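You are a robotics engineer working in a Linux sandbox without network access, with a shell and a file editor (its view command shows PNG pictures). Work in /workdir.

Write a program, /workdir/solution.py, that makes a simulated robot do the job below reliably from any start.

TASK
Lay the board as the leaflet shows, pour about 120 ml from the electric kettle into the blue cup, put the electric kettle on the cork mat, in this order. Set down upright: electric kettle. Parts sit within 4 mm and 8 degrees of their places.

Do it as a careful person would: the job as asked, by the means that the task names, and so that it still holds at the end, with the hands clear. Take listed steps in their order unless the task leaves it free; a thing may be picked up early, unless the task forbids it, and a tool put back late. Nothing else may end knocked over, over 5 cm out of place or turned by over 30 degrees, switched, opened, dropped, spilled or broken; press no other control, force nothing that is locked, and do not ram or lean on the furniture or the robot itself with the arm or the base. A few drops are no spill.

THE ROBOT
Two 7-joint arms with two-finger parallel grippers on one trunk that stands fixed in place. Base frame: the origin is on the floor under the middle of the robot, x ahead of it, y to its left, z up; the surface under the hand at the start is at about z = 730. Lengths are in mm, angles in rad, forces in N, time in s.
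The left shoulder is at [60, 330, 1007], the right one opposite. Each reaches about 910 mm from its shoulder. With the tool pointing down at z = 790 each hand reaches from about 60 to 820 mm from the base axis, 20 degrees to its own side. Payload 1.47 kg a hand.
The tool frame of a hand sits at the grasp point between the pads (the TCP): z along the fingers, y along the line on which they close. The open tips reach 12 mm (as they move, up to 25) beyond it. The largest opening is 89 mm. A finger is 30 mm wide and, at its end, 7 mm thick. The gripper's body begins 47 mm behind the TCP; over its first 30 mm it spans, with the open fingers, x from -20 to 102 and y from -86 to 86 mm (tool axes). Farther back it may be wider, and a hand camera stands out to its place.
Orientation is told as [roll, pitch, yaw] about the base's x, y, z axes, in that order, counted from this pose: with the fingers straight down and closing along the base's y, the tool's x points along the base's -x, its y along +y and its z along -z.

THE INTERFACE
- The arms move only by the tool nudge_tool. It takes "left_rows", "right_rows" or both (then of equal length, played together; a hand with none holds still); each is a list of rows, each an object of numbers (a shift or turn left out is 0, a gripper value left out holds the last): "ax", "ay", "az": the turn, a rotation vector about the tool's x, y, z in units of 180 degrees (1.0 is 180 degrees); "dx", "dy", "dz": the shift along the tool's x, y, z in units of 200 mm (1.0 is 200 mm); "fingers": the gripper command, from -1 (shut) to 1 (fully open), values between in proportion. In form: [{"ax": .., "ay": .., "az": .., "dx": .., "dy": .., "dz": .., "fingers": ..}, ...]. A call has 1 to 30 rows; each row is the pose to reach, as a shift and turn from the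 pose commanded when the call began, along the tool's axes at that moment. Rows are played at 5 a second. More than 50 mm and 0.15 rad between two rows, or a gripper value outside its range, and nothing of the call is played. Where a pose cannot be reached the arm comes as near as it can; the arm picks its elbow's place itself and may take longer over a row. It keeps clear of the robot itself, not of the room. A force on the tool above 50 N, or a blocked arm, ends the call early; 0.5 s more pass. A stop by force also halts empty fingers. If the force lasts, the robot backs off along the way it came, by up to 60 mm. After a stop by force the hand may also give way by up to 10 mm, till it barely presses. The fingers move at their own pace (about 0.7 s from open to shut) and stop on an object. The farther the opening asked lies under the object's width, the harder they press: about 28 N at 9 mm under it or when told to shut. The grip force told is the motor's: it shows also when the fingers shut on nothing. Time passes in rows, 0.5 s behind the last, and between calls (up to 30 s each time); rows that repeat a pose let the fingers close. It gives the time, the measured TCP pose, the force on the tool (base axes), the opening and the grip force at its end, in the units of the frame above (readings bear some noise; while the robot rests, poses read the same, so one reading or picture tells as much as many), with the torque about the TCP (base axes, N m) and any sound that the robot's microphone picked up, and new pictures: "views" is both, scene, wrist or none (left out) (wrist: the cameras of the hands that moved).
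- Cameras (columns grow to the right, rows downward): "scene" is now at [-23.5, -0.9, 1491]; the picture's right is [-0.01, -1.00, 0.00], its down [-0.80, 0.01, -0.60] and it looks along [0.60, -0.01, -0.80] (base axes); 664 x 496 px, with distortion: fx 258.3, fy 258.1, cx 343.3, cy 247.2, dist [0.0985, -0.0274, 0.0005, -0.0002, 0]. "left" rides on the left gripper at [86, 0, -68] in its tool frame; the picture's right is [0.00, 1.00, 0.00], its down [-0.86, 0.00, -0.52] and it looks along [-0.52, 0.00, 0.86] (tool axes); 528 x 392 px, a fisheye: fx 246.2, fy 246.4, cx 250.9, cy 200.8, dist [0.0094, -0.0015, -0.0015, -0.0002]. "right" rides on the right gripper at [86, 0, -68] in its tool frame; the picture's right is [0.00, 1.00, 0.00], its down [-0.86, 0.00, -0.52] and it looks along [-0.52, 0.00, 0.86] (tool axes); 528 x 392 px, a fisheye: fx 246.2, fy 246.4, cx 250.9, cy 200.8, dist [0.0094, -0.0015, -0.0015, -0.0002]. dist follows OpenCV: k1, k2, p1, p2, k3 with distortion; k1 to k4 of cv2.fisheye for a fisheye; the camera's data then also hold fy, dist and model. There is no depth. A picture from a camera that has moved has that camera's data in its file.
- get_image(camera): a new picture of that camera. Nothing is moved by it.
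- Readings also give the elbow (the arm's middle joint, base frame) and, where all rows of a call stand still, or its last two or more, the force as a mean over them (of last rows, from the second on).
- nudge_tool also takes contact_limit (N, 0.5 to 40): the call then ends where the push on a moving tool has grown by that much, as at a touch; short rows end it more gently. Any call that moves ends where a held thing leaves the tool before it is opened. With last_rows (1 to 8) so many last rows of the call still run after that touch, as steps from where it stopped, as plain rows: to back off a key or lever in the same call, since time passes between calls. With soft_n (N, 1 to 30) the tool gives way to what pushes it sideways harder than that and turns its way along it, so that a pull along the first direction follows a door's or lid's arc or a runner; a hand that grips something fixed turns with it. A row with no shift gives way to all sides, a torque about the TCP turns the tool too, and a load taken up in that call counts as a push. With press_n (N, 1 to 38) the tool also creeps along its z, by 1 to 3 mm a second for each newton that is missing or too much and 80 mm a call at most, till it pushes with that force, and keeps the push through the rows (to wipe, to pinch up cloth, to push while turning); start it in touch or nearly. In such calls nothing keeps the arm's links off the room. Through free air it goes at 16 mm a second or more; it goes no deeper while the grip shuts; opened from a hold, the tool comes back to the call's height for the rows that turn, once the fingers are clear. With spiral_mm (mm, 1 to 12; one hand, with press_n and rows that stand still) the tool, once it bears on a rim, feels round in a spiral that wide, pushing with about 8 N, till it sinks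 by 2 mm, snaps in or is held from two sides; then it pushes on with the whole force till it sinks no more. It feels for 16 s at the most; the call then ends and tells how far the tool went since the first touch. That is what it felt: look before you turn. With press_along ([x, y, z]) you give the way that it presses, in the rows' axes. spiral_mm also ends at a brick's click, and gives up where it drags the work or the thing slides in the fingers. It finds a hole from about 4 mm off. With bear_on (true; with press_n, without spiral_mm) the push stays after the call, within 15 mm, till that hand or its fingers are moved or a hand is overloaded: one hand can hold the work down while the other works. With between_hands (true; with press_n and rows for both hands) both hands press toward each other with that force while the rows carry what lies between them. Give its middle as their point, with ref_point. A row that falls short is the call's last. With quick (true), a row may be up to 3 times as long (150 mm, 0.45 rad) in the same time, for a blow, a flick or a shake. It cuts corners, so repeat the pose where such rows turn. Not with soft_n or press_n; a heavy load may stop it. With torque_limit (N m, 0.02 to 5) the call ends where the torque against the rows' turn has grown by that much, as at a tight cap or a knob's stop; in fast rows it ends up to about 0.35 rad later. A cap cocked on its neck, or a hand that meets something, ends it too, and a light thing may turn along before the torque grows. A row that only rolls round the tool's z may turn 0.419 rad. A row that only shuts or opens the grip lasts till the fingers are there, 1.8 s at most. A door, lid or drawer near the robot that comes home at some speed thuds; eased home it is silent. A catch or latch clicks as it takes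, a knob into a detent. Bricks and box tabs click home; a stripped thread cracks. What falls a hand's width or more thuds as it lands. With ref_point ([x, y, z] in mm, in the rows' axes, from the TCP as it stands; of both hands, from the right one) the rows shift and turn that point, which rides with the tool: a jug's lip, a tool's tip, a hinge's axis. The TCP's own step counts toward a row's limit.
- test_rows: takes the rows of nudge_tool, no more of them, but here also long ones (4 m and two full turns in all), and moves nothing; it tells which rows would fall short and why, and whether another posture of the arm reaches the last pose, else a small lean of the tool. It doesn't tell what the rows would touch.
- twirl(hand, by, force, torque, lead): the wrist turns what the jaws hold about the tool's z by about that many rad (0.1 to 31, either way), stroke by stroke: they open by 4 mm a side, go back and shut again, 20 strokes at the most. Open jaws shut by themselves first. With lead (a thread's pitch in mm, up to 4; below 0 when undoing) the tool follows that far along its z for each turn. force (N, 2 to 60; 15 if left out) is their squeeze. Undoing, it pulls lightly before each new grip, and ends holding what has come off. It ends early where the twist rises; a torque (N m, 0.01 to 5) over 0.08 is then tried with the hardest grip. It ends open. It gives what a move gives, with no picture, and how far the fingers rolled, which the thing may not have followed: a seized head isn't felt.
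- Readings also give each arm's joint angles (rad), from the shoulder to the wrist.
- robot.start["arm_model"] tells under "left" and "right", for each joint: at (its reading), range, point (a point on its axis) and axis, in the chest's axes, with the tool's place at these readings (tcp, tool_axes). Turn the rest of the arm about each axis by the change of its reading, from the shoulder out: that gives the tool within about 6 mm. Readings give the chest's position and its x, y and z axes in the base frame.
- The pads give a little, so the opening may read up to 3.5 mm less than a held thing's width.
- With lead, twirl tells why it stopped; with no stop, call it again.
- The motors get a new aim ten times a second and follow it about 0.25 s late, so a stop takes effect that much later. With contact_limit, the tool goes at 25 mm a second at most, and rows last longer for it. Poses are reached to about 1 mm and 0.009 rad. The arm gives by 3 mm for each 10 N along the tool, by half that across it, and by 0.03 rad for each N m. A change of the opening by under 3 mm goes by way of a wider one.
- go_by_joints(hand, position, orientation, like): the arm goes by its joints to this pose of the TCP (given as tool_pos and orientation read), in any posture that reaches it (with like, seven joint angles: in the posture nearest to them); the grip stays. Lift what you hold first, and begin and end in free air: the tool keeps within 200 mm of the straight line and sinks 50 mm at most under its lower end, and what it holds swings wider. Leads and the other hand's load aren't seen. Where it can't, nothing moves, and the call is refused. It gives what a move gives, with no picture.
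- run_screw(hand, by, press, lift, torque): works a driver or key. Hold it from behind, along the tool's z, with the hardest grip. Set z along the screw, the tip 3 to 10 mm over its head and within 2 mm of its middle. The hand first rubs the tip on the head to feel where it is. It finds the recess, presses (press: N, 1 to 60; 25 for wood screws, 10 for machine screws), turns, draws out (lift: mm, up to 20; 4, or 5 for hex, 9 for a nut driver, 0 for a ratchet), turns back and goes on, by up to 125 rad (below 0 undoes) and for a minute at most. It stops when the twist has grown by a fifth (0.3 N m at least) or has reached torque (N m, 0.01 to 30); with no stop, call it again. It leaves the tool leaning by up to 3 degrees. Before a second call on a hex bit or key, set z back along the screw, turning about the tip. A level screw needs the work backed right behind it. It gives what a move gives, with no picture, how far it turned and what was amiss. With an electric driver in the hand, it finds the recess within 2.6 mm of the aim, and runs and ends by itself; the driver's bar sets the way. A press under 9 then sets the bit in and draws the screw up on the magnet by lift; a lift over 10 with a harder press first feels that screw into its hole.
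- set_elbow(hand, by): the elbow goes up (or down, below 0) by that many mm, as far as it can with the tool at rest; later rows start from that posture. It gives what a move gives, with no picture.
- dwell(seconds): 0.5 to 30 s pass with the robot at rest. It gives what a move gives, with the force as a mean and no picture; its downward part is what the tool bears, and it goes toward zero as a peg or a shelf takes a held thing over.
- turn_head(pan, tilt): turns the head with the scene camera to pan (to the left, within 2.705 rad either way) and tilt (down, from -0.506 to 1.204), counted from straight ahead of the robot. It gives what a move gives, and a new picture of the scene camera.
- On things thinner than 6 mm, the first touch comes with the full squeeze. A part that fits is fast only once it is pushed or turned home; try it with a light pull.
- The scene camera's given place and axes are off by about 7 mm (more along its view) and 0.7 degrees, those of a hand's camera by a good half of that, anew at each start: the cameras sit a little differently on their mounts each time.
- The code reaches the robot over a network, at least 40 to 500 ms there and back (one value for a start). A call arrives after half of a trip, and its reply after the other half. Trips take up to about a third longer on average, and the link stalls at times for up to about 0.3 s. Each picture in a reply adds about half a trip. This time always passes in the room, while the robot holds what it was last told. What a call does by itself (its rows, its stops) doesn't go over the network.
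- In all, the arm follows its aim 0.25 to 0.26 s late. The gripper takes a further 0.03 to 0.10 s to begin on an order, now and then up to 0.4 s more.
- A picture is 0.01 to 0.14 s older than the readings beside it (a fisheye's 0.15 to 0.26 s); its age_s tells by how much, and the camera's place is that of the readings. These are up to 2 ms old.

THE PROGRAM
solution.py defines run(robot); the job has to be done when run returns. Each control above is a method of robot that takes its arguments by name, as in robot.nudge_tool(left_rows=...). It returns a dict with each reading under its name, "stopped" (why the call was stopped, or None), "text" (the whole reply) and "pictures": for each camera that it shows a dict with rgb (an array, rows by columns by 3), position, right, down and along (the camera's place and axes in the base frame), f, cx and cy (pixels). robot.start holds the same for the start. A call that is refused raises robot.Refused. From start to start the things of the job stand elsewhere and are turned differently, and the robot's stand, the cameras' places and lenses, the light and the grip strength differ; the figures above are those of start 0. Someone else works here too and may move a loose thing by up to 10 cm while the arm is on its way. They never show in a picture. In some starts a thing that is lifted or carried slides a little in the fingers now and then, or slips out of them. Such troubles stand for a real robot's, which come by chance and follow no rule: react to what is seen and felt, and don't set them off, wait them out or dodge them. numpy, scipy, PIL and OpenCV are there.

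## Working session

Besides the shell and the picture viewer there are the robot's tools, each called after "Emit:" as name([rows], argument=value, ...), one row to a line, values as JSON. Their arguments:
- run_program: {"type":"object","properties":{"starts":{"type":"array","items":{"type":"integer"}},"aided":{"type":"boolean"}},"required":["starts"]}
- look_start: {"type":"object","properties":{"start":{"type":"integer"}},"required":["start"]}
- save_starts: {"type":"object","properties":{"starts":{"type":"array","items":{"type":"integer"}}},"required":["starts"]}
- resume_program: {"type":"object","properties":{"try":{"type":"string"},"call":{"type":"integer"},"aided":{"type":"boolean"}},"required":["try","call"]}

Start 0 reads:
clock: 0.0
left_tool_pos: [333.5, 205.0, 1157.5]
left_orientation: [0.0, 0.0, 0.0]
left_force: [-0.4, 0.8, 0.0]
left_wrist_torque: [-0.02, -0.01, 0.02]
left_finger_gap: 88.7
left_finger_force: 0.0
left_joint angles: [1.171, -0.637, -0.449, 1.976, -0.265, 1.747, -2.388]
left_elbow: [25.0, 464.6, 1271.1]
right_tool_pos: [371.9, -122.3, 1157.2]
right_orientation: [0.0, 0.0, 0.0]
right_force: [-0.1, 0.6, -0.7]
right_wrist_torque: [0.01, 0.03, 0.03]
right_finger_gap: 89.1
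right_finger_force: 0.0
right_joint angles: [0.963, -0.319, -0.293, 1.801, -0.091, 1.648, -2.463]
right_elbow: [47.2, -373.3, 1299.3]
chest position: [-0.1, 0.1, 1007.1]
chest axes: [[1.0, 0.0, 0.0], [0.0, 1.0, 0.0], [0.0, 0.0, 1.0]]
head pan, tilt: [-0.012, 0.932]
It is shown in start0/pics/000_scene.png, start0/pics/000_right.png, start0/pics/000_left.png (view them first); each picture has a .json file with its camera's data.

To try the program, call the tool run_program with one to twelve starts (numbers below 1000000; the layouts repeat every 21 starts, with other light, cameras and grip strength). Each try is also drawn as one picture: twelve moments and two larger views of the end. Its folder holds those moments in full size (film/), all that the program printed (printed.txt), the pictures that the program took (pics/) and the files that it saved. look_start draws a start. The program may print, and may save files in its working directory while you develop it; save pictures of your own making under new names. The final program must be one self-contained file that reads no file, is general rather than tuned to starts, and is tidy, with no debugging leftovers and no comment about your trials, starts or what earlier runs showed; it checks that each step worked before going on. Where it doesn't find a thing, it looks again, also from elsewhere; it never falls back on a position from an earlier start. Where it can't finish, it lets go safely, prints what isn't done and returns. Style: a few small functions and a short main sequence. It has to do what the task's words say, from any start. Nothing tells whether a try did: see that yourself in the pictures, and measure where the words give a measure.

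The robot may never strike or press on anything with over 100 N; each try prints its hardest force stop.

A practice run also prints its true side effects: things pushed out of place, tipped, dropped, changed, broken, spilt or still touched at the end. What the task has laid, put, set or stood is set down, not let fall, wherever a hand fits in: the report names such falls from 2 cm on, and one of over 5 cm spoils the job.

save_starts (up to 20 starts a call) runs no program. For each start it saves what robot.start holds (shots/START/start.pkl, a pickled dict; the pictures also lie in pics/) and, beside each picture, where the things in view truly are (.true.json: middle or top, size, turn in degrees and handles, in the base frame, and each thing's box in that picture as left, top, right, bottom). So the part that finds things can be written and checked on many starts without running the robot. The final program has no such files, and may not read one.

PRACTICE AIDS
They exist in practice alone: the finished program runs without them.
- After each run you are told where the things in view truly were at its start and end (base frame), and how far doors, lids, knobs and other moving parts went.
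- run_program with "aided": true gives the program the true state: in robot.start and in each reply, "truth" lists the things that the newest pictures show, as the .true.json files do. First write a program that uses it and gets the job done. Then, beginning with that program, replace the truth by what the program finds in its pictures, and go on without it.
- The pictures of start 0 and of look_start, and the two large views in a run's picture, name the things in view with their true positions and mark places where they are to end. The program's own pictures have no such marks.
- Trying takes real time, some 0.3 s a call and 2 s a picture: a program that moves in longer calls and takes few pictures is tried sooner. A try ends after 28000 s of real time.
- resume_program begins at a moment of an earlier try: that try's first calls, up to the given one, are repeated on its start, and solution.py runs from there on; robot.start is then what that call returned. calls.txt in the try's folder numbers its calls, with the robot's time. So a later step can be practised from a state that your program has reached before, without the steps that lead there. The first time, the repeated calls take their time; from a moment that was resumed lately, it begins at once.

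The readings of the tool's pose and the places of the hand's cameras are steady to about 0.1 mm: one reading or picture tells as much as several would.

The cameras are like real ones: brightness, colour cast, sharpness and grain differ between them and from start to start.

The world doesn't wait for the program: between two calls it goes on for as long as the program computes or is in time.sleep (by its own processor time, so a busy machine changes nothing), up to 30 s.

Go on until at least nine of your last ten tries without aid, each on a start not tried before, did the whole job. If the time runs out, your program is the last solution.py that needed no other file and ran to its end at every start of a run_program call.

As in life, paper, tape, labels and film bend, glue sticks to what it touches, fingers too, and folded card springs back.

```bash
cd /workdir; ls -laR . | head -50; cat start0/pics/*.json; nproc; free -g; python3 -c "import cv2,scipy,numpy;print(cv2.__version__,scipy.__version__,numpy.__version__)"; pip list 2>/dev/null
```

```text
.:
total 16
drwxr-xr-x  4 agent agent 4096 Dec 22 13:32 .
drwxr-xr-x 22 root  root  4096 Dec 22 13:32 ..
drwxr-xr-x  2 agent agent 4096 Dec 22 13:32 pics
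drwxr-xr-x  3 agent agent 4096 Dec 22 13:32 start0

./pics:
total 8
drwxr-xr-x 2 agent agent 4096 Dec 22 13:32 .
drwxr-xr-x 4 agent agent 4096 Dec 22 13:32 ..

./start0:
total 12
drwxr-xr-x 3 agent agent 4096 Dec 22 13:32 .
drwxr-xr-x 4 agent agent 4096 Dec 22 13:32 ..
drwxr-xr-x 2 agent agent 4096 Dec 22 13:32 pics

./start0/pics:
total 916
drwxr-xr-x 2 agent agent   4096 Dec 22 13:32 .
drwxr-xr-x 3 agent agent   4096 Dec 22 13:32 ..
-rw-r--r-- 1 agent agent    273 Jan  1  1970 000_left.json
-rw-r--r-- 1 agent agent 255993 Jan  1  1970 000_left.png
-rw-r--r-- 1 agent agent    272 Jan  1  1970 000_right.json
-rw-r--r-- 1 agent agent 264618 Jan  1  1970 000_right.png
-rw-r--r-- 1 agent agent    275 Jan  1  1970 000_scene.json
-rw-r--r-- 1 agent agent 392776 Jan  1  1970 000_scene.png
{"position": [247.3, 205.6, 1225.7], "right": [-0.0004, 1.0, -0.0005], "down": [0.8556, 0.0006, 0.5176], "along": [0.5176, -0.0003, -0.8556], "f": 246.2, "cx": 250.9, "cy": 200.8, "fy": 246.4, "dist": [0.0094, -0.0015, -0.0015, -0.0002], "model": "fisheye", "age_s": 0.211}{"position": [285.2, -123.5, 1224.7], "right": [-0.0005, 1.0, -0.0001], "down": [0.8558, 0.0004, 0.5173], "along": [0.5173, 0.0001, -0.8558], "f": 246.2, "cx": 250.9, "cy": 200.8, "fy": 246.4, "dist": [0.0094, -0.0015, -0.0015, -0.0002], "model": "fisheye", "age_s": 0.23}{"position": [-23.5, -0.9, 1491.0], "right": [-0.0114, -0.9999, 0.0], "down": [-0.8032, 0.0092, -0.5956], "along": [0.5956, -0.0068, -0.8033], "f": 258.3, "cx": 343.3, "cy": 247.2, "fy": 258.1, "dist": [0.0985, -0.0274, 0.0005, -0.0002, 0], "model": "radial", "age_s": 0.045}2
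               total        used        free      shared  buff/cache   available
Mem:               3           0           3           0           0           3
Swap:              0           0           0
4.12.0 1.16.1 2.3.5
```

View /workdir/start0/pics/000_scene.png

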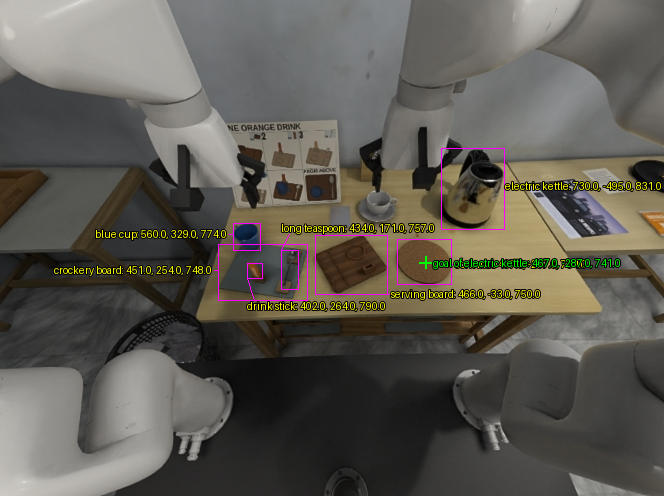

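View /workdir/start0/pics/000_right.png

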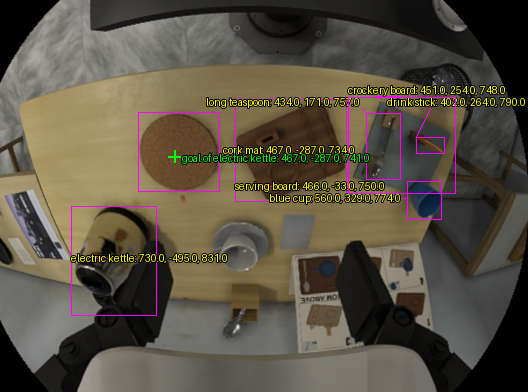

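View /workdir/start0/pics/000_left.png

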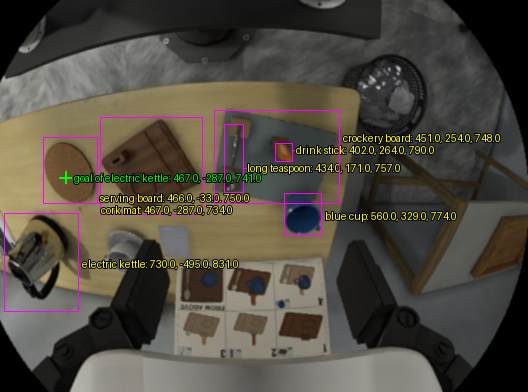

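Emit:
save_starts(starts=[0,1,2,3,4,5,6,7,8,9,10,11,12,13,14,15,16,17,18,19])

```text
shots/0: start.pkl, pics/000_scene.true.json, pics/000_right.true.json, pics/000_left.true.json
shots/1: start.pkl, pics/000_scene.true.json, pics/000_right.true.json, pics/000_left.true.json
shots/2: start.pkl, pics/000_scene.true.json, pics/000_right.true.json, pics/000_left.true.json
shots/3: start.pkl, pics/000_scene.true.json, pics/000_right.true.json, pics/000_left.true.json
shots/4: start.pkl, pics/000_scene.true.json, pics/000_right.true.json, pics/000_left.true.json
shots/5: start.pkl, pics/000_scene.true.json, pics/000_right.true.json, pics/000_left.true.json
shots/6: start.pkl, pics/000_scene.true.json, pics/000_right.true.json, pics/000_left.true.json
shots/7: start.pkl, pics/000_scene.true.json, pics/000_right.true.json, pics/000_left.true.json
shots/8: start.pkl, pics/000_scene.true.json, pics/000_right.true.json, pics/000_left.true.json
shots/9: start.pkl, pics/000_scene.true.json, pics/000_right.true.json, pics/000_left.true.json
shots/10: start.pkl, pics/000_scene.true.json, pics/000_right.true.json, pics/000_left.true.json
shots/11: start.pkl, pics/000_scene.true.json, pics/000_right.true.json, pics/000_left.true.json
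shots/12: start.pkl, pics/000_scene.true.json, pics/000_right.true.json, pics/000_left.true.json
shots/13: start.pkl, pics/000_scene.true.json, pics/000_right.true.json, pics/000_left.true.json
shots/14: start.pkl, pics/000_scene.true.json, pics/000_right.true.json, pics/000_left.true.json
shots/15: start.pkl, pics/000_scene.true.json, pics/000_right.true.json, pics/000_left.true.json
shots/16: start.pkl, pics/000_scene.true.json, pics/000_right.true.json, pics/000_left.true.json
shots/17: start.pkl, pics/000_scene.true.json, pics/000_right.true.json, pics/000_left.true.json
shots/18: start.pkl, pics/000_scene.true.json, pics/000_right.true.json, pics/000_left.true.json
shots/19: start.pkl, pics/000_scene.true.json, pics/000_right.true.json, pics/000_left.true.json
```

```bash
cd /workdir; ls -R shots | head -30; cat shots/0/pics/*scene.true.json
```

```text
shots:
0
1
10
11
12
13
14
15
16
17
18
19
2
3
4
5
6
7
8
9

shots/0:
pics
start.pkl

shots/0/pics:
000_left.json
000_left.png
000_left.true.json
{"time_s": 0.0, "things": [{"name": "serving board", "centre": [466.0, -33.0, 750.0], "size": [200.0, 170.0, 40.0], "yaw": 116.0, "tilt": 0, "foot_top_z": [730.0, 770.0], "box": [315, 235, 387, 294]}, {"name": "drink stick", "centre": [402.0, 264.0, 790.0], "size": [22.0, 7.0, 105.0], "yaw": -101.0, "tilt": 0, "foot_top_z": [738.0, 843.0], "box": [247, 263, 262, 278]}, {"name": "long teaspoon", "centre": [434.0, 171.0, 757.0], "size": [149.0, 29.0, 15.0], "yaw": -11.0, "tilt": 0, "foot_top_z": [750.0, 765.0], "handles": [[414.0, 175.0, 757.0]], "box": [281, 250, 298, 289]}, {"name": "blue cup", "centre": [560.0, 329.0, 774.0], "size": [110.0, 80.0, 72.0], "yaw": 48.0, "tilt": 0, "foot_top_z": [738.0, 810.0], "box": [233, 223, 260, 250]}, {"name": "electric kettle", "centre":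 [730.0, -495.0, 831.0], "size": [247.0, 174.0, 203.0], "yaw": -6.0, "tilt": 0, "foot_top_z": [730.0, 933.0], "handles": [[838.0, -506.0, 845.0]], "box": [441, 148, 504, 229]}, {"name": "cork mat", "centre": [467.0, -287.0, 734.0], "size": [180.0, 180.0, 8.0], "yaw": 84.0, "tilt": 0, "foot_top_z": [730.0, 738.0], "box": [397, 239, 451, 284]}, {"name": "crockery board", "centre": [451.0, 254.0, 748.0], "size": [240.0, 190.0, 36.0], "yaw": -101.0, "tilt": 0, "foot_top_z": [730.0, 766.0], "box": [218, 244, 307, 300]}]}
```

Emit:
save_starts(starts=[20,21,22,23,24,25,26,27,28,29,30,31,32,33,34,35,36,37,38,39])

```text
shots/20: start.pkl, pics/000_scene.true.json, pics/000_right.true.json, pics/000_left.true.json
shots/21: start.pkl, pics/000_scene.true.json, pics/000_right.true.json, pics/000_left.true.json
shots/22: start.pkl, pics/000_scene.true.json, pics/000_right.true.json, pics/000_left.true.json
shots/23: start.pkl, pics/000_scene.true.json, pics/000_right.true.json, pics/000_left.true.json
shots/24: start.pkl, pics/000_scene.true.json, pics/000_right.true.json, pics/000_left.true.json
shots/25: start.pkl, pics/000_scene.true.json, pics/000_right.true.json, pics/000_left.true.json
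shots/26: start.pkl, pics/000_scene.true.json, pics/000_right.true.json, pics/000_left.true.json
shots/27: start.pkl, pics/000_scene.true.json, pics/000_right.true.json, pics/000_left.true.json
shots/28: start.pkl, pics/000_scene.true.json, pics/000_right.true.json, pics/000_left.true.json
shots/29: start.pkl, pics/000_scene.true.json, pics/000_right.true.json, pics/000_left.true.json
shots/30: start.pkl, pics/000_scene.true.json, pics/000_right.true.json, pics/000_left.true.json
shots/31: start.pkl, pics/000_scene.true.json, pics/000_right.true.json, pics/000_left.true.json
shots/32: start.pkl, pics/000_scene.true.json, pics/000_right.true.json, pics/000_left.true.json
shots/33: start.pkl, pics/000_scene.true.json, pics/000_right.true.json, pics/000_left.true.json
shots/34: start.pkl, pics/000_scene.true.json, pics/000_right.true.json, pics/000_left.true.json
shots/35: start.pkl, pics/000_scene.true.json, pics/000_right.true.json, pics/000_left.true.json
shots/36: start.pkl, pics/000_scene.true.json, pics/000_right.true.json, pics/000_left.true.json
shots/37: start.pkl, pics/000_scene.true.json, pics/000_right.true.json, pics/000_left.true.json
shots/38: start.pkl, pics/000_scene.true.json, pics/000_right.true.json, pics/000_left.true.json
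shots/39: start.pkl, pics/000_scene.true.json, pics/000_right.true.json, pics/000_left.true.json
```

```bash
cd /workdir; cat > show.py <<'E'
import json,pickle,sys
for s in range(0,23):
    th={}
    for c in ['scene','left','right']:
        for t in json.load(open(f'shots/{s}/pics/000_{c}.true.json'))['things']: th[t['name']]=t
    st=pickle.load(open(f'shots/{s}/start.pkl','rb'))
    print('---',s,st['left_tool_pos'],st['right_tool_pos'],st['chest position'],st['head pan, tilt'])
    for n in sorted(th):
        t=th[n]; print('  ',n,t['centre'],t['size'],t['yaw'],t['tilt'],t['foot_top_z'],t.get('handles',''))
E
python3 show.py; python3 -c "
import pickle
st=pickle.load(open('shots/0/start.pkl','rb'))
for k,v in st.items():
    if k!='pictures': print(k,':',v)
print({k:v for k,v in st['pictures']['scene'].items() if k!='rgb'})
"
```

```text
--- 0 [333.5, 205.0, 1157.5] [371.9, -122.3, 1157.2] [-0.1, 0.1, 1007.1] [-0.012, 0.932]
   blue cup [560.0, 329.0, 774.0] [110.0, 80.0, 72.0] 48.0 0 [738.0, 810.0] 
   cork mat [467.0, -287.0, 734.0] [180.0, 180.0, 8.0] 84.0 0 [730.0, 738.0] 
   crockery board [451.0, 254.0, 748.0] [240.0, 190.0, 36.0] -101.0 0 [730.0, 766.0] 
   drink stick [402.0, 264.0, 790.0] [22.0, 7.0, 105.0] -101.0 0 [738.0, 843.0] 
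   electric kettle [730.0, -495.0, 831.0] [247.0, 174.0, 203.0] -6.0 0 [730.0, 933.0] [[838.0, -506.0, 845.0]]
   long teaspoon [434.0, 171.0, 757.0] [149.0, 29.0, 15.0] -11.0 0 [750.0, 765.0] [[414.0, 175.0, 757.0]]
   serving board [466.0, -33.0, 750.0] [200.0, 170.0, 40.0] 116.0 0 [730.0, 770.0] 
--- 1 [345.6, 184.5, 1145.0] [384.7, -73.0, 1106.9] [0.1, 0.3, 1006.7] [0.003, 0.97]
   blue cup [547.0, 304.0, 766.0] [110.0, 80.0, 72.0] -91.0 0 [730.0, 802.0] 
   cork mat [379.0, -207.0, 734.0] [180.0, 180.0, 8.0] 73.0 0 [730.0, 738.0] 
   crockery board [393.0, 316.0, 748.0] [240.0, 190.0, 36.0] -90.0 0 [730.0, 766.0] 
   cup [664.0, -117.0, 767.0] [122.0, 92.0, 64.0] -86.0 0 [735.0, 800.0] 
   drink stick [343.0, 316.0, 790.0] [22.0, 7.0, 105.0] -90.0 0 [738.0, 843.0] 
   electric kettle [672.0, -479.0, 831.0] [247.0, 174.0, 203.0] -119.0 0 [730.0, 933.0] [[620.0, -574.0, 845.0]]
   long teaspoon [394.0, 231.0, 757.0] [149.0, 29.0, 15.0] 0.0 0 [750.0, 765.0] [[373.0, 231.0, 757.0]]
   serving board [448.0, 48.0, 750.0] [200.0, 170.0, 40.0] -88.0 0 [730.0, 770.0] 
--- 2 [371.8, 122.8, 1159.2] [352.7, -170.0, 1188.7] [0.1, -0.2, 1007.1] [-0.164, 0.986]
   blue cup [476.0, 299.0, 774.0] [110.0, 80.0, 72.0] -124.0 15 [721.0, 827.0] 
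   cork mat [349.0, -404.0, 734.0] [180.0, 180.0, 8.0] 67.0 0 [730.0, 738.0] 
   crockery board [387.0, 199.0, 748.0] [240.0, 190.0, 36.0] -83.0 0 [730.0, 766.0] 
   drink stick [337.0, 193.0, 790.0] [22.0, 7.0, 105.0] -83.0 0 [738.0, 843.0] 
   electric kettle [684.0, -465.0, 831.0] [247.0, 174.0, 203.0] -50.0 0 [730.0, 933.0] [[755.0, -548.0, 845.0]]
   long teaspoon [398.0, 114.0, 757.0] [149.0, 29.0, 15.0] 7.0 0 [750.0, 765.0] [[377.0, 112.0, 757.0]]
   serving board [354.0, -79.0, 750.0] [200.0, 170.0, 40.0] 144.0 0 [730.0, 770.0] 
--- 3 [342.8, 189.1, 1150.2] [382.8, -83.4, 1157.7] [-0.1, 0.0, 1007.0] [-0.044, 0.902]
   blue cup [604.0, 304.0, 766.0] [110.0, 80.0, 72.0] 57.0 0 [730.0, 802.0] 
   cork mat [452.0, -306.0, 734.0] [180.0, 180.0, 8.0] 151.0 0 [730.0, 738.0] 
   crockery board [427.0, 304.0, 748.0] [240.0, 190.0, 36.0] -77.0 0 [730.0, 766.0] 
   drink stick [379.0, 293.0, 790.0] [22.0, 7.0, 105.0] -77.0 0 [738.0, 843.0] 
   electric kettle [791.0, -350.0, 831.0] [247.0, 174.0, 203.0] 105.0 0 [730.0, 933.0] [[763.0, -245.0, 845.0]]
   long teaspoon [446.0, 221.0, 757.0] [149.0, 29.0, 15.0] 13.0 0 [750.0, 765.0] [[426.0, 216.0, 757.0]]
   serving board [490.0, 9.0, 750.0] [200.0, 170.0, 40.0] 99.0 0 [730.0, 770.0] 
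--- 4 [415.5, 204.0, 1095.2] [345.6, -183.8, 1119.9] [0.0, -0.0, 1006.9] [-0.127, 0.955]
   blue cup [504.0, 302.0, 774.0] [110.0, 80.0, 72.0] 150.0 0 [738.0, 810.0] 
   cork mat [420.0, -324.0, 734.0] [180.0, 180.0, 8.0] -52.0 0 [730.0, 738.0] 
   crockery board [425.0, 202.0, 748.0] [240.0, 190.0, 36.0] -91.0 0 [730.0, 766.0] 
   drink stick [375.0, 202.0, 790.0] [22.0, 7.0, 105.0] -91.0 0 [738.0, 843.0] 
   electric kettle [706.0, -466.0, 831.0] [247.0, 174.0, 203.0] -4.0 0 [730.0, 933.0] [[814.0, -474.0, 845.0]]
   long teaspoon [424.0, 117.0, 757.0] [149.0, 29.0, 15.0] -1.0 0 [750.0, 765.0] [[404.0, 117.0, 757.0]]
   serving board [393.0, -37.0, 750.0] [200.0, 170.0, 40.0] -174.0 0 [730.0, 770.0] 
--- 5 [357.3, 160.8, 1117.4] [369.4, -130.1, 1127.0] [0.2, -0.1, 1007.0] [-0.033, 0.937]
   blue cup [359.0, 324.0, 774.0] [110.0, 80.0, 72.0] 148.0 0 [738.0, 810.0] 
   cork mat [461.0, -377.0, 734.0] [180.0, 180.0, 8.0] 22.0 0 [730.0, 738.0] 
   crockery board [327.0, 245.0, 748.0] [240.0, 190.0, 36.0] -74.0 0 [730.0, 766.0] 
   cup [614.0, -167.0, 767.0] [122.0, 92.0, 64.0] -86.0 0 [735.0, 800.0] 
   drink stick [279.0, 231.0, 790.0] [22.0, 7.0, 105.0] -74.0 0 [738.0, 843.0] 
   electric kettle [769.0, -395.0, 831.0] [247.0, 174.0, 203.0] -101.0 0 [730.0, 933.0] [[748.0, -501.0, 845.0]]
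   long teaspoon [351.0, 163.0, 757.0] [149.0, 29.0, 15.0] 16.0 0 [750.0, 765.0] [[331.0, 157.0, 757.0]]
   serving board [399.0, -81.0, 750.0] [200.0, 170.0, 40.0] 167.0 0 [730.0, 770.0] 
--- 6 [342.5, 311.3, 1140.0] [386.4, -63.6, 1116.3] [-0.1, 0.0, 1007.0] [0.056, 0.946]
   blue cup [485.0, 459.0, 772.0] [110.0, 80.0, 72.0] -93.0 17 [725.0, 819.0] 
   cork mat [457.0, -323.0, 734.0] [180.0, 180.0, 8.0] 53.0 0 [730.0, 738.0] 
   crockery board [377.0, 371.0, 748.0] [240.0, 190.0, 36.0] -90.0 0 [730.0, 766.0] 
   cup [664.0, -67.0, 767.0] [122.0, 92.0, 64.0] -86.0 0 [735.0, 800.0] 
   drink stick [327.0, 371.0, 790.0] [22.0, 7.0, 105.0] -90.0 0 [738.0, 843.0] 
   electric kettle [765.0, -399.0, 831.0] [247.0, 174.0, 203.0] 70.0 0 [730.0, 933.0] [[802.0, -297.0, 845.0]]
   long teaspoon [378.0, 286.0, 757.0] [149.0, 29.0, 15.0] 0.0 0 [750.0, 765.0] [[357.0, 286.0, 757.0]]
   serving board [411.0, 57.0, 750.0] [200.0, 170.0, 40.0] -177.0 0 [730.0, 770.0] 
--- 7 [381.6, 261.6, 1120.0] [491.5, -90.4, 1132.7] [0.0, 0.0, 1006.9] [0.003, 0.97]
   blue cup [314.0, 394.0, 774.0] [110.0, 80.0, 72.0] 20.0 0 [738.0, 810.0] 
   cork mat [312.0, -258.0, 734.0] [180.0, 180.0, 8.0] -17.0 0 [730.0, 738.0] 
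   crockery board [361.0, 290.0, 748.0] [240.0, 190.0, 36.0] -85.0 0 [730.0, 766.0] 
   cup [614.0, -117.0, 767.0] [122.0, 92.0, 64.0] -86.0 0 [735.0, 800.0] 
   drink stick [311.0, 285.0, 790.0] [22.0, 7.0, 105.0] -85.0 0 [738.0, 843.0] 
   electric kettle [601.0, -349.0, 831.0] [247.0, 174.0, 203.0] -85.0 0 [730.0, 933.0] [[610.0, -457.0, 845.0]]
stopped : None
text : clock: 0.0
left_tool_pos: [333.5, 205.0, 1157.5]
left_orientation: [0.0, 0.0, 0.0]
left_force: [-0.4, 0.8, 0.0]
left_wrist_torque: [-0.02, -0.01, 0.02]
left_finger_gap: 88.7
left_finger_force: 0.0
left_joint angles: [1.171, -0.637, -0.449, 1.976, -0.265, 1.747, -2.388]
left_elbow: [25.0, 464.6, 1271.1]
right_tool_pos: [371.9, -122.3, 1157.2]
right_orientation: [0.0, 0.0, 0.0]
right_force: [-0.1, 0.6, -0.7]
right_wrist_torque: [0.01, 0.03, 0.03]
right_finger_gap: 89.1
right_finger_force: 0.0
right_joint angles: [0.963, -0.319, -0.293, 1.801, -0.091, 1.648, -2.463]
right_elbow: [47.2, -373.3, 1299.3]
chest position: [-0.1, 0.1, 1007.1]
chest axes: [[1.0, 0.0, 0.0], [0.0, 1.0, 0.0], [0.0, 0.0, 1.0]]
head pan, tilt: [-0.012, 0.932]
clock : 0.0
left_tool_pos : [333.5, 205.0, 1157.5]
left_orientation : [0.0, 0.0, 0.0]
left_force : [-0.4, 0.8, 0.0]
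left_wrist_torque : [-0.02, -0.01, 0.02]
left_finger_gap : 88.7
left_finger_force : 0.0
left_joint angles : [1.171, -0.637, -0.449, 1.976, -0.265, 1.747, -2.388]
left_elbow : [25.0, 464.6, 1271.1]
right_tool_pos : [371.9, -122.3, 1157.2]
right_orientation : [0.0, 0.0, 0.0]
right_force : [-0.1, 0.6, -0.7]
right_wrist_torque : [0.01, 0.03, 0.03]
right_finger_gap : 89.1
right_finger_force : 0.0
right_joint angles : [0.963, -0.319, -0.293, 1.801, -0.091, 1.648, -2.463]
right_elbow : [47.2, -373.3, 1299.3]
chest position : [-0.1, 0.1, 1007.1]
chest axes : [[1.0, 0.0, 0.0], [0.0, 1.0, 0.0], [0.0, 0.0, 1.0]]
head pan, tilt : [-0.012, 0.932]
arm_model : {'left': {'at': [1.17042, -0.63617, -0.44855, 1.97571, -0.26477, 1.74707, -2.38796], 'range': [[-3.05433, 3.05433], [-2.02458, 2.05949], [-3.05433, 3.05433], [-0.05236, 3.15905], [-3.05433, 3.05433], [-1.65806, 3.10669], [-3.05433, 3.05433]], 'point': [[60.0, 330.0, 0.0], [60.0, 330.0, 0.0], [-7.8, 490.3, 235.7], [28.0, 464.2, 263.8], [278.1, 257.2, 397.4], [278.1, 257.2, 397.4], [333.5, 205.1, 300.4]], 'axis': [[0.0, 0.0, -1.0], [0.9209, 0.3897, 0.0], [0.2315, -0.5472, -0.8043], [0.694, 0.6723, -0.2576], [-0.7179, 0.6738, -0.1753], [0.6844, 0.7291, -0.0001], [0.0001, 0.0, 1.0]], 'slides': [False, False, False, False, False, False, False], 'tcp': [333.5, 205.1, 150.6], 'tool_axes': [[-1.0, 0.0001, 0.0001], [0.0001, 1.0, 0.0], [-0.0001, 0.0, -1.0]]}, 'right': {'at': [0.96342, -0.31992, -0.29252, 1.80135, -0.09076, 1.64724, -2.46318], 'range': [[-3.05433, 3.05433], [-2.02458, 2.05949], [-3.05433, 3.05433], [-0.05236, 3.15905], [-3.05433, 3.05433], [-1.65806, 3.10669], [-3.05433, 3.05433]], 'point': [[60.0, -330.0, 0.0], [60.0, -330.0, 0.0], [7.4, -405.7, 278.1], [47.1, -375.1, 293.9], [312.9, -170.1, 397.0], [312.9, -170.1, 397.0],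 [372.0, -122.4, 300.0]], 'axis': [[0.0, 0.0, 1.0], [-0.8212, 0.5707, 0.0], [-0.1795, -0.2582, 0.9493], [-0.6301, 0.7712, 0.0907], [0.7765, 0.6255, 0.0763], [-0.6273, 0.7788, 0.0002], [-0.0002, 0.0002, -1.0]], 'slides': [False, False, False, False, False, False, False], 'tcp': [372.0, -122.4, 150.2], 'tool_axes': [[-1.0, 0.0003, 0.0002], [0.0003, 1.0, 0.0002], [-0.0002, 0.0002, -1.0]]}}
{'position': array([-2.350e+01, -9.000e-01,  1.491e+03]), 'right': array([-0.0114, -0.9999,  0.    ]), 'down': array([-0.8032,  0.0092, -0.5956]), 'along': array([ 0.5956, -0.0068, -0.8033]), 'f': 258.3, 'cx': 343.3, 'cy': 247.2, 'fy': 258.1, 'dist': array([ 0.0985, -0.0274,  0.0005, -0.0002,  0.    ]), 'model': 'radial', 'age_s': 0.045}Traceback (most recent call last):
  File "/workdir/show.py", line 9, in <module>
    t=th[n]; print('  ',n,t['centre'],t['size'],t['yaw'],t['tilt'],t['foot_top_z'],t.get('handles',''))
                                      ~^^^^^^^^
KeyError: 'size'
```

```bash
cd /workdir; cat > show.py <<'E'
import json,pickle,sys
for s in range(7,23):
    th={}
    for c in ['scene','left','right']:
        for t in json.load(open(f'shots/{s}/pics/000_{c}.true.json'))['things']: th[t['name']]=t
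    print('---',s)
    for n in sorted(th):
        t=th[n]
        if 'size' not in t: print('  ',t); continue
        print('  ',n[:8],[int(v) for v in t['centre']],t['yaw'],t['tilt'] or '')
E
python3 show.py
python3 -c "
from PIL import Image
import pickle
W=Image.new('RGB',(1600,1500))
for s in range(20):
    st=pickle.load(open(f'shots/{s}/start.pkl','rb'))
    im=Image.fromarray(st['pictures']['scene']['rgb']).crop((150,80,550,380))
    W.paste(im,(s%4*400,s//4*300))
W.save('pics/all.png')
"
```

```text
--- 7
   blue cup [314, 394, 774] 20.0 
   cork mat [312, -258, 734] -17.0 
   crockery [361, 290, 748] -85.0 
   cup [614, -117, 767] -86.0 
   drink st [311, 285, 790] -85.0 
   electric [601, -349, 831] -85.0 
   {'name': 'kettle lid', 'centre': [598.0, -314.0, 924.0], 'handles': [[598.0, -315.0, 935.0]], 'moves': 'turns', 'axis': [1.0, 0.08, 0.0], 'pivot': [603.0, -367.0, 925.0], 'now': -0.0, 'shut_open': [0.0, 82.0], 'box': [80, 184, 141, 244]}
   {'name': 'kettle switch', 'centre': [606.0, -405.0, 929.0], 'handles': [[607.0, -415.0, 933.0]], 'moves': 'turns', 'axis': [1.0, 0.08, 0.0], 'pivot': [605.0, -388.0, 927.0], 'now': -0.0, 'shut_open': [0.0, 14.0], 'box': [60, 215, 76, 226]}
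   long tea [369, 205, 757] 5.0 
   saucer [613, -100, 741] -90.0 
   serving  [395, 11, 750] 122.0 
   {'name': 'silver sachet', 'centre': [587.0, 48.0, 733.0], 'corners': [[645.0, 7.0, 732.0], [646.0, 87.0, 732.0], [529.0, 89.0, 733.0], [528.0, 9.0, 732.0]], 'top_z': 737.0, 'box': [295, 133, 340, 187]}
--- 8
   blue cup [551, 412, 766] 75.0 
   cork mat [445, -201, 734] -59.0 
   crockery [401, 359, 748] -90.0 
   cup [664, -67, 767] -86.0 
   drink st [351, 359, 790] -90.0 
   electric [726, -322, 831] 71.0 
   {'name': 'kettle switch', 'centre': [743.0, -269.0, 929.0], 'handles': [[747.0, -259.0, 933.0]], 'moves': 'turns', 'axis': [-0.95, 0.32, 0.0], 'pivot': [738.0, -285.0, 927.0], 'now': -0.0, 'shut_open': [0.0, 14.0], 'box': [152, 327, 160, 333]}
   long tea [401, 274, 757] 0.0 
   serving  [407, 96, 750] -167.0 
--- 9
   blue cup [383, 408, 774] -157.0 
   cork mat [370, -283, 734] -61.0 
   crockery [331, 299, 748] -92.0 
   cup [614, -117, 767] -86.0 
   drink st [281, 301, 790] -92.0 
   electric [658, -373, 831] 29.0 
   {'name': 'kettle lid', 'centre': [627.0, -389.0, 924.0], 'handles': [[628.0, -389.0, 935.0]], 'moves': 'turns', 'axis': [-0.48, 0.88, 0.0], 'pivot': [674.0, -364.0, 925.0], 'now': -0.0, 'shut_open': [0.0, 82.0], 'box': [64, 265, 115, 311]}
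   long tea [327, 214, 757] -2.0 
   saucer [613, -100, 741] -90.0 
   serving  [367, -1, 750] -156.0 
   {'name': 'silver sachet', 'centre': [587.0, 48.0, 733.0], 'corners': [[645.0, 7.0, 732.0], [646.0, 87.0, 732.0], [529.0, 89.0, 733.0], [528.0, 9.0, 732.0]], 'top_z': 737.0, 'box': [292, 189, 335, 235]}
--- 10
   blue cup [533, 275, 773] -155.0 12
   cork mat [387, -272, 734] -157.0 
   crockery [427, 264, 748] -93.0 
   drink st [378, 267, 790] -93.0 
   electric [693, -430, 831] -87.0 
   long tea [422, 180, 757] -3.0 
   serving  [450, -29, 750] -89.0 
--- 11
   blue cup [492, 328, 774] 137.0 
   cork mat [359, -389, 734] 135.0 
   crockery [406, 249, 748] -97.0 
   drink st [356, 256, 790] -97.0 
   electric [628, -527, 831] -89.0 
   long tea [395, 165, 757] -7.0 
   serving  [380, -33, 750] -101.0 
--- 12
   blue cup [420, 421, 774] 79.0 
   cork mat [420, -311, 734] -79.0 
   drink st [319, 335, 790] -86.0 
   electric [697, -329, 831] 73.0 
   {'name': 'kettle lid', 'centre': [686.0, -363.0, 924.0], 'handles': [[687.0, -362.0, 935.0]], 'moves': 'turns', 'axis': [-0.96, 0.29, 0.0], 'pivot': [702.0, -312.0, 925.0], 'now': -0.0, 'shut_open': [0.0, 82.0], 'box': [84, 232, 131, 275]}
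   {'name': 'kettle switch', 'centre': [713.0, -275.0, 929.0], 'handles': [[716.0, -266.0, 933.0]], 'moves': 'turns', 'axis': [-0.96, 0.29, 0.0], 'pivot': [708.0, -291.0, 927.0], 'now': -0.0, 'shut_open': [0.0, 14.0]}
   long tea [374, 253, 757] 4.0 
   serving  [448, 51, 750] -176.0 
--- 13
   blue cup [484, 438, 774] -22.0 
   cork mat [424, -289, 734] -11.0 
   crockery [380, 368, 748] -94.0 
   drink st [330, 371, 790] -94.0 
   electric [746, -236, 831] -96.0 
   long tea [374, 283, 757] -4.0 
   serving  [367, 74, 750] 146.0 
--- 14
   blue cup [534, 287, 774] -59.0 
   cork mat [470, -364, 734] -164.0 
   crockery [455, 222, 748] -90.0 
   drink st [405, 222, 790] -90.0 
   electric [796, -433, 831] -39.0 
   long tea [455, 137, 757] 0.0 
   serving  [435, -82, 750] 69.0 
--- 15
   blue cup [459, 376, 764] -13.0 38
   cork mat [409, -296, 734] -18.0 
   crockery [318, 303, 748] -86.0 
   cup [614, -117, 767] -86.0 
   drink st [268, 299, 790] -86.0 
   electric [727, -433, 831] -88.0 
   long tea [325, 219, 757] 4.0 
   serving  [350, 26, 750] -24.0 
--- 16
   blue cup [383, 413, 774] -33.0 
   cork mat [478, -235, 734] 91.0 
   crockery [336, 319, 748] -94.0 
   cup [614, -17, 767] -86.0 
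   drink st [287, 322, 790] -94.0 
   electric [761, -254, 831] 76.0 
   long tea [331, 234, 757] -4.0 
   serving  [395, 59, 750] -23.0 
--- 17
   blue cup [427, 422, 773] -35.0 15
   cork mat [510, -318, 734] 23.0 
   crockery [418, 294, 748] -86.0 
   drink st [368, 290, 790] -86.0 
   electric [793, -455, 831] 13.0 
   long tea [424, 209, 757] 4.0 
   serving  [399, -24, 750] 30.0 
--- 18
   blue cup [544, 348, 772] -156.0 11
   cork mat [497, -259, 734] 101.0 
   crockery [427, 359, 748] -115.0 
   drink st [382, 381, 790] -115.0 
   electric [807, -301, 831] 42.0 
   long tea [390, 282, 757] -25.0 
   serving  [416, 68, 750] -170.0 
--- 19
   blue cup [508, 331, 758] 73.0 84
   cork mat [393, -299, 734] -175.0 
   crockery [330, 295, 748] -99.0 
   cup [614, -117, 767] -86.0 
   drink st [281, 303, 790] -99.0 
   electric [713, -418, 831] 108.0 
   {'name': 'kettle switch', 'centre': [695.0, -364.0, 929.0], 'handles': [[692.0, -354.0, 933.0]], 'moves': 'turns', 'axis': [-0.95, -0.31, 0.0], 'pivot': [701.0, -380.0, 927.0], 'now': -0.0, 'shut_open': [0.0, 14.0]}
   long tea [317, 211, 757] -9.0 
   saucer [613, -100, 741] -90.0 
   serving  [365, -17, 750] -72.0 
   {'name': 'silver sachet', 'centre': [587.0, 48.0, 733.0], 'corners': [[645.0, 7.0, 732.0], [646.0, 87.0, 732.0], [529.0, 89.0, 733.0], [528.0, 9.0, 732.0]], 'top_z': 737.0, 'box': [309, 196, 353, 241]}
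--- 20
   blue cup [519, 476, 774] 7.0 
   cork mat [446, -206, 734] 18.0 
   crockery [518, 390, 748] -82.0 
   drink st [469, 383, 790] -82.0 
   electric [714, -260, 831] 70.0 
   long tea [531, 306, 757] 8.0 
   serving  [475, 102, 750] 16.0 
--- 21
   blue cup [560, 329, 774] 48.0 
   cork mat [467, -287, 734] 84.0 
   drink st [402, 264, 790] -101.0 
   electric [730, -495, 831] -6.0 
   long tea [434, 171, 757] -11.0 
   serving  [466, -33, 750] 116.0 
--- 22
   blue cup [547, 304, 766] -91.0 
   cork mat [379, -207, 734] 73.0 
   crockery [393, 316, 748] -90.0 
   drink st [343, 316, 790] -90.0 
   electric [672, -479, 831] -119.0 
   long tea [394, 231, 757] 0.0 
   serving  [448, 48, 750] -88.0 
```

View /workdir/pics/all.png

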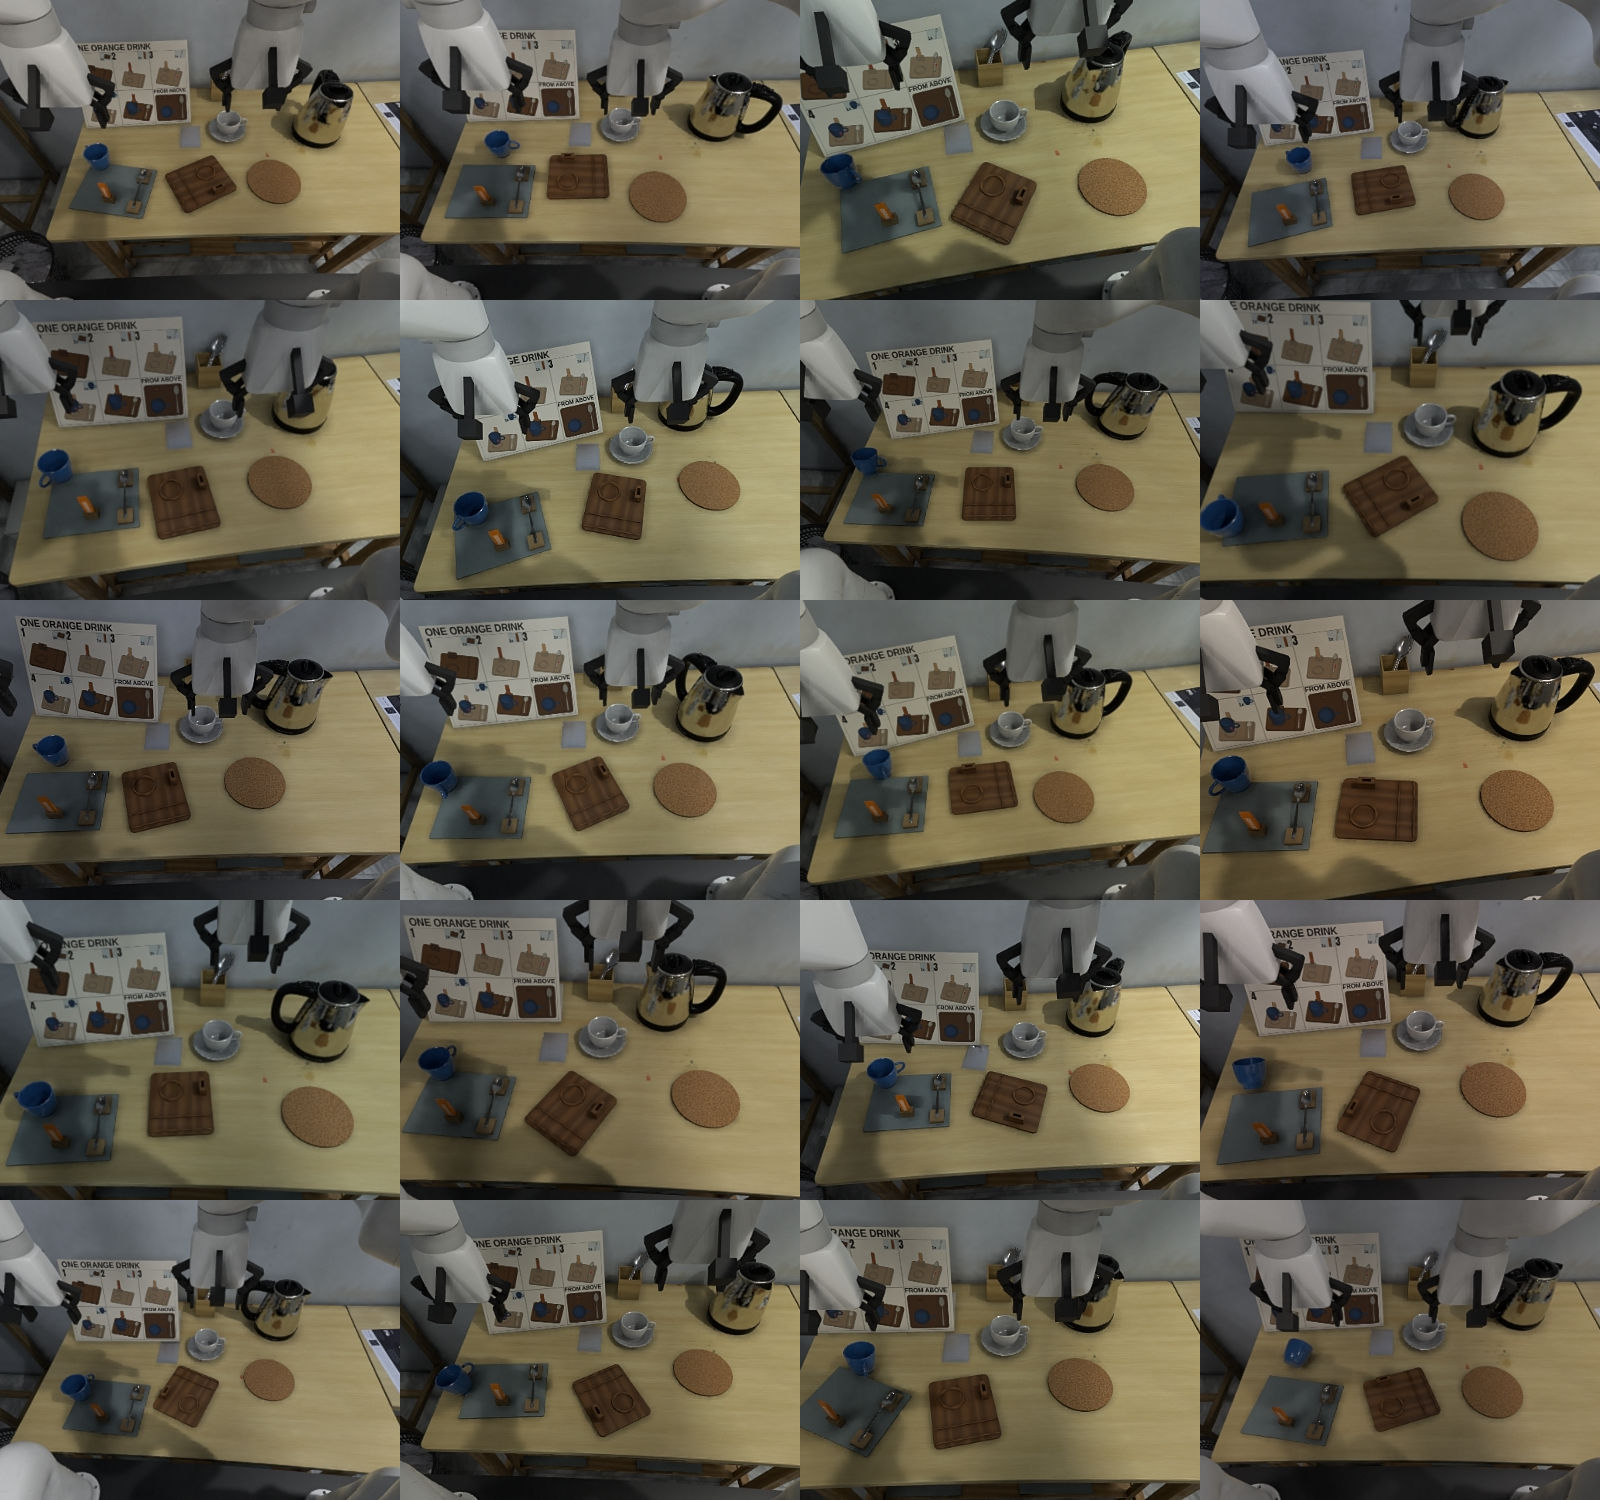

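```bash
mkdir -p /workdir/dev; cd /workdir; cat > dev/base0.py <<'E'
import numpy as np, cv2, pickle
from scipy.spatial.transform import Rotation as Rot
DOWN = np.diag([-1., 1., -1.])
def unit(v):
    v=np.asarray(v,float); return v/np.linalg.norm(v)
def rot(axis,a): return Rot.from_rotvec(unit(axis)*a).as_matrix()
def rz(a): return rot([0,0,1],a)
def ry(a): return rot([0,1,0],a)
def rx(a): return rot([1,0,0],a)
def rpy(R): return Rot.from_matrix(R@DOWN.T).as_euler('xyz')
CAM_P=np.array([86,0,-68.]); CAM_A=unit([-.5176,0,.8556])
class Bot:
    def __init__(s,robot):
        s.r=robot; s.last=robot.start; s.n=0
    def pose(s,h):
        return np.array(s.last[h+'_tool_pos'],float), Rot.from_euler('xyz',s.last[h+'_orientation']).as_matrix()@DOWN
    def rows(s,h,p,R,step=40,turn=.12,fingers=None):
        p0,R0=s.pose(h); d=R0.T@(np.array(p)-p0); w=Rot.from_matrix(R0.T@R).as_rotvec()
        n=int(max(1,np.ceil(np.linalg.norm(d)/step),np.ceil(np.linalg.norm(w)/turn)))
        out=[]
        for i in range(1,n+1):
            r=dict(zip(['dx','dy','dz','ax','ay','az'],map(float,np.r_[d/200,w/np.pi]*i/n)))
            if fingers is not None: r['fingers']=float(fingers)
            out.append(r)
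        return out
    def move(s,h,p,R=None,step=40,turn=.12,gap=None,**k):
        if R is None: R=s.pose(h)[1]
        while True:
            rows=s.rows(h,p,R,step,turn,None if gap is None else np.clip(gap/44.5-1,-1,1))
            s.last=s.r.nudge_tool(**{h+'_rows':rows[:30]},**k)
            if len(rows)<=30 or s.last['stopped']: break
        q,Q=s.pose(h)
        print('move',h,np.round(p,1),'->',q,'ang err %.3f'%Rot.from_matrix(Q.T@R).magnitude(),'F',s.last[h+'_force'],'T',s.last[h+'_wrist_torque'],'gap',s.last[h+'_finger_gap'],s.last[h+'_finger_force'],s.last['stopped'])
        return s.last
    def look(s,h,target,dist,yaw=0,pitch=0,name=None):
        # pitch: camera's view from straight down towards yaw
        R=rz(yaw)@ry(0.544-pitch)@DOWN
        p=np.array(target)-R@CAM_A*dist-R@CAM_P
        s.move(h,p,R); return s.snap(h,name)
    def snap(s,c,name=None):
        r=s.r.get_image(camera=c); s.n+=1
        pickle.dump(r,open(f'{name or "snap%02d"%s.n}.pkl','wb'))
        return r
E
cat dev/base0.py > solution.py; cat >> solution.py <<'E'
def run(robot):
    b=Bot(robot)
    print(robot.start['truth'])
    b.move('left',[330,450,1157]); b.move('right',[330,-450,1157])
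    print(b.last['text'])
    b.snap('scene')
    b.look('left',[800,210,860],400,0,1.0)
    b.look('left',[800,210,860],270,0,1.1)
    b.look('left',[800,100,820],230,0,1.05)
    b.look('left',[800,300,820],230,0,1.05)
    b.move('left',[500,300,1000],DOWN)
    b.look('left',[560,329,774],260,0,0.1)
    b.look('left',[430,220,774],290,0,0.1)
    b.look('left',[434,171,757],230,0,0.5)
    b.move('left',[400,200,950],DOWN)
    b.look('left',[402,264,800],240,0,0.6)
    b.move('left',[400,200,950],DOWN)
    b.look('left',[466,-33,745],260,0,0.0)
    b.look('left',[466,-33,745],230,-1.1,0.5)
    b.move('left',[330,450,1100],DOWN)
    b.look('right',[466,-33,745],230,0.45,0.6)
    b.move('right',[450,-300,1100],DOWN)
    b.look('right',[730,-495,900],300,0,0.3)
    b.look('right',[760,-495,850],340,-1.2,0.8)
    r=b.look('right',[760,-495,850],340,1.2,0.8)
    print(r['truth']); print(r['text'])
E
```

```text
(no output)
```

Emit:
run_program(starts=[0], aided=true)

```text
start 0: the program ran to its end; ended at 52 s after 36 calls; force stops 0; side effects: none; picture: runs/003_start0/film.png
truly, at the start (base frame, mm): serving board middle [466.0, -33.0, 750.0], turned 116.0 degrees; drink stick middle [402.0, 264.0, 790.0], turned -101.0 degrees; long teaspoon middle [434.0, 171.0, 757.0], turned -11.0 degrees; blue cup middle [560.0, 329.0, 774.0], turned 48.0 degrees; electric kettle middle [730.0, -495.0, 831.0], turned -6.0 degrees; cork mat middle [467.0, -287.0, 734.0], turned 84.0 degrees; crockery board middle [451.0, 254.0, 748.0], turned -101.0 degrees
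truly, at the end (base frame, mm): serving board middle [466.0, -33.0, 750.0], turned 116.0 degrees; drink stick middle [402.0, 264.0, 790.0], turned -101.0 degrees; long teaspoon middle [434.0, 171.0, 757.0], turned -11.0 degrees; blue cup middle [560.0, 329.0, 774.0], turned 48.0 degrees; electric kettle middle [730.0, -495.0, 831.0], turned -6.0 degrees; cork mat middle [467.0, -287.0, 734.0], turned 84.0 degrees; kettle lid middle [695.0, -491.0, 924.0], turned to -0.0 degrees (shut 0.0, open 82.0); kettle switch middle [786.0, -501.0, 929.0], turned to -0.0 degrees (shut 0.0, open 14.0); crockery board middle [451.0, 254.0, 748.0], turned -101.0 degrees
truly, parts that move: kettle lid turns from 0 (shut) to 82 (open) degrees: -0 at the start, -0 to -0 on the way, -0 at the end; kettle switch turns from 0 (shut) to 14 (open) degrees: -0 at the start, -0 to -0 on the way, -0 at the end
2.6 903.1] ang err 0.003 F [0.1, 0.4, -0.7] T [0.0, 0.02, 0.0] gap 88.7 0.0 None
move left [453.6  -8.6 875.1] -> [451.7 -11.3 874.8] ang err 0.002 F [0.0, 0.0, 0.0] T [-0.04, -0.05, 0.01] gap 88.7 0.1 None
move left [ 330  450 1100] -> [ 329.3  451.3 1099.4] ang err 0.011 F [-1.0, 0.5, -0.3] T [-0.03, -0.07, -0.02] gap 88.7 0.0 None
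move right [429.8 -50.5 871.7] -> [429.5 -49.3 872.1] ang err 0.004 F [0.1, -0.2, -0.4] T [-0.01, -0.01, -0.01] gap 89.1 0.1 None
move right [ 450 -300 1100] -> [ 452.8 -300.4 1099. ] ang err 0.003 F [-0.4, -0.7, 0.1] T [-0.03, 0.01, 0.0] gap 89.1 0.1 None
move right [ 708.4 -495.  1099.8] -> [ 628.4 -433.6 1098.3] ang err 0.077 F [0.7, 0.1, 0.5] T [0.02, -0.01, 0.02] gap 89.1 0.0 None
move right [ 708.  -361.3 1042.9] -> [ 708.7 -361.8 1044.9] ang err 0.007 F [-0.3, 0.2, -0.9] T [0.01, 0.0, 0.02] gap 89.1 0.0 None
move right [ 708.  -628.7 1042.9] -> [ 707.9 -511.1 1042.1] ang err 1.061 F [0.1, 0.8, -0.1] T [-0.05, -0.02, -0.02] gap 89.1 0.2 None
[{'name': 'serving board', 'centre': [466.0, -33.0, 750.0], 'size': [200.0, 170.0, 40.0], 'yaw': 116.0, 'tilt': 0, 'foot_top_z': [730.0, 770.0]}, {'name': 'drink stick', 'centre': [402.0, 264.0, 790.0], 'size': [22.0, 7.0, 105.0], 'yaw': -101.0, 'tilt': 0, 'foot_top_z': [738.0, 843.0]}, {'name': 'long teaspoon', 'centre': [434.0, 171.0, 757.0], 'size': [149.0, 29.0, 15.0], 'yaw': -11.0, 'tilt': 0, 'foot_top_z': [750.0, 765.0], 'handles': [[414.0, 175.0, 757.0]]}, {'name': 'blue cup', 'centre': [560.0, 329.0, 774.0], 'size': [110.0, 80.0, 72.0], 'yaw': 48.0, 'tilt': 0, 'foot_top_z': [738.0, 810.0]}, {'name': 'electric kettle', 'centre': [730.0, -495.0, 831.0], 'size': [247.0, 174.0, 203.0], 'yaw': -6.0, 'tilt': 0, 'foot_top_z': [730.0, 933.0], 'handles': [[838.0, -506.0, 845.0]]}, {'name': 'cork mat', 'centre': [467.0, -287.0, 734.0], 'size': [180.0, 180.0, 8.0], 'yaw': 84.0, 'tilt': 0, 'foot_top_z': [730.0, 738.0]}, {'name': 'kettle lid', 'centre': [695.0, -491.0, 924.0], 'handles': [[695.0, -491.0, 935.0]], 'moves': 'turns', 'axis': [0.1, 0.99, 0.0], 'pivot': [748.0, -497.0, 925.0], 'now': -0.0, 'shut_open': [0.0, 82.0]}, {'name':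 'kettle switch', 'centre': [786.0, -501.0, 929.0], 'handles': [[796.0, -502.0, 933.0]], 'moves': 'turns', 'axis': [0.1, 0.99, 0.0], 'pivot': [769.0, -499.0, 927.0], 'now': -0.0, 'shut_open': [0.0, 14.0]}, {'name': 'crockery board', 'centre': [451.0, 254.0, 748.0], 'size': [240.0, 190.0, 36.0], 'yaw': -101.0, 'tilt': 0, 'foot_top_z': [730.0, 766.0]}]
taken
```

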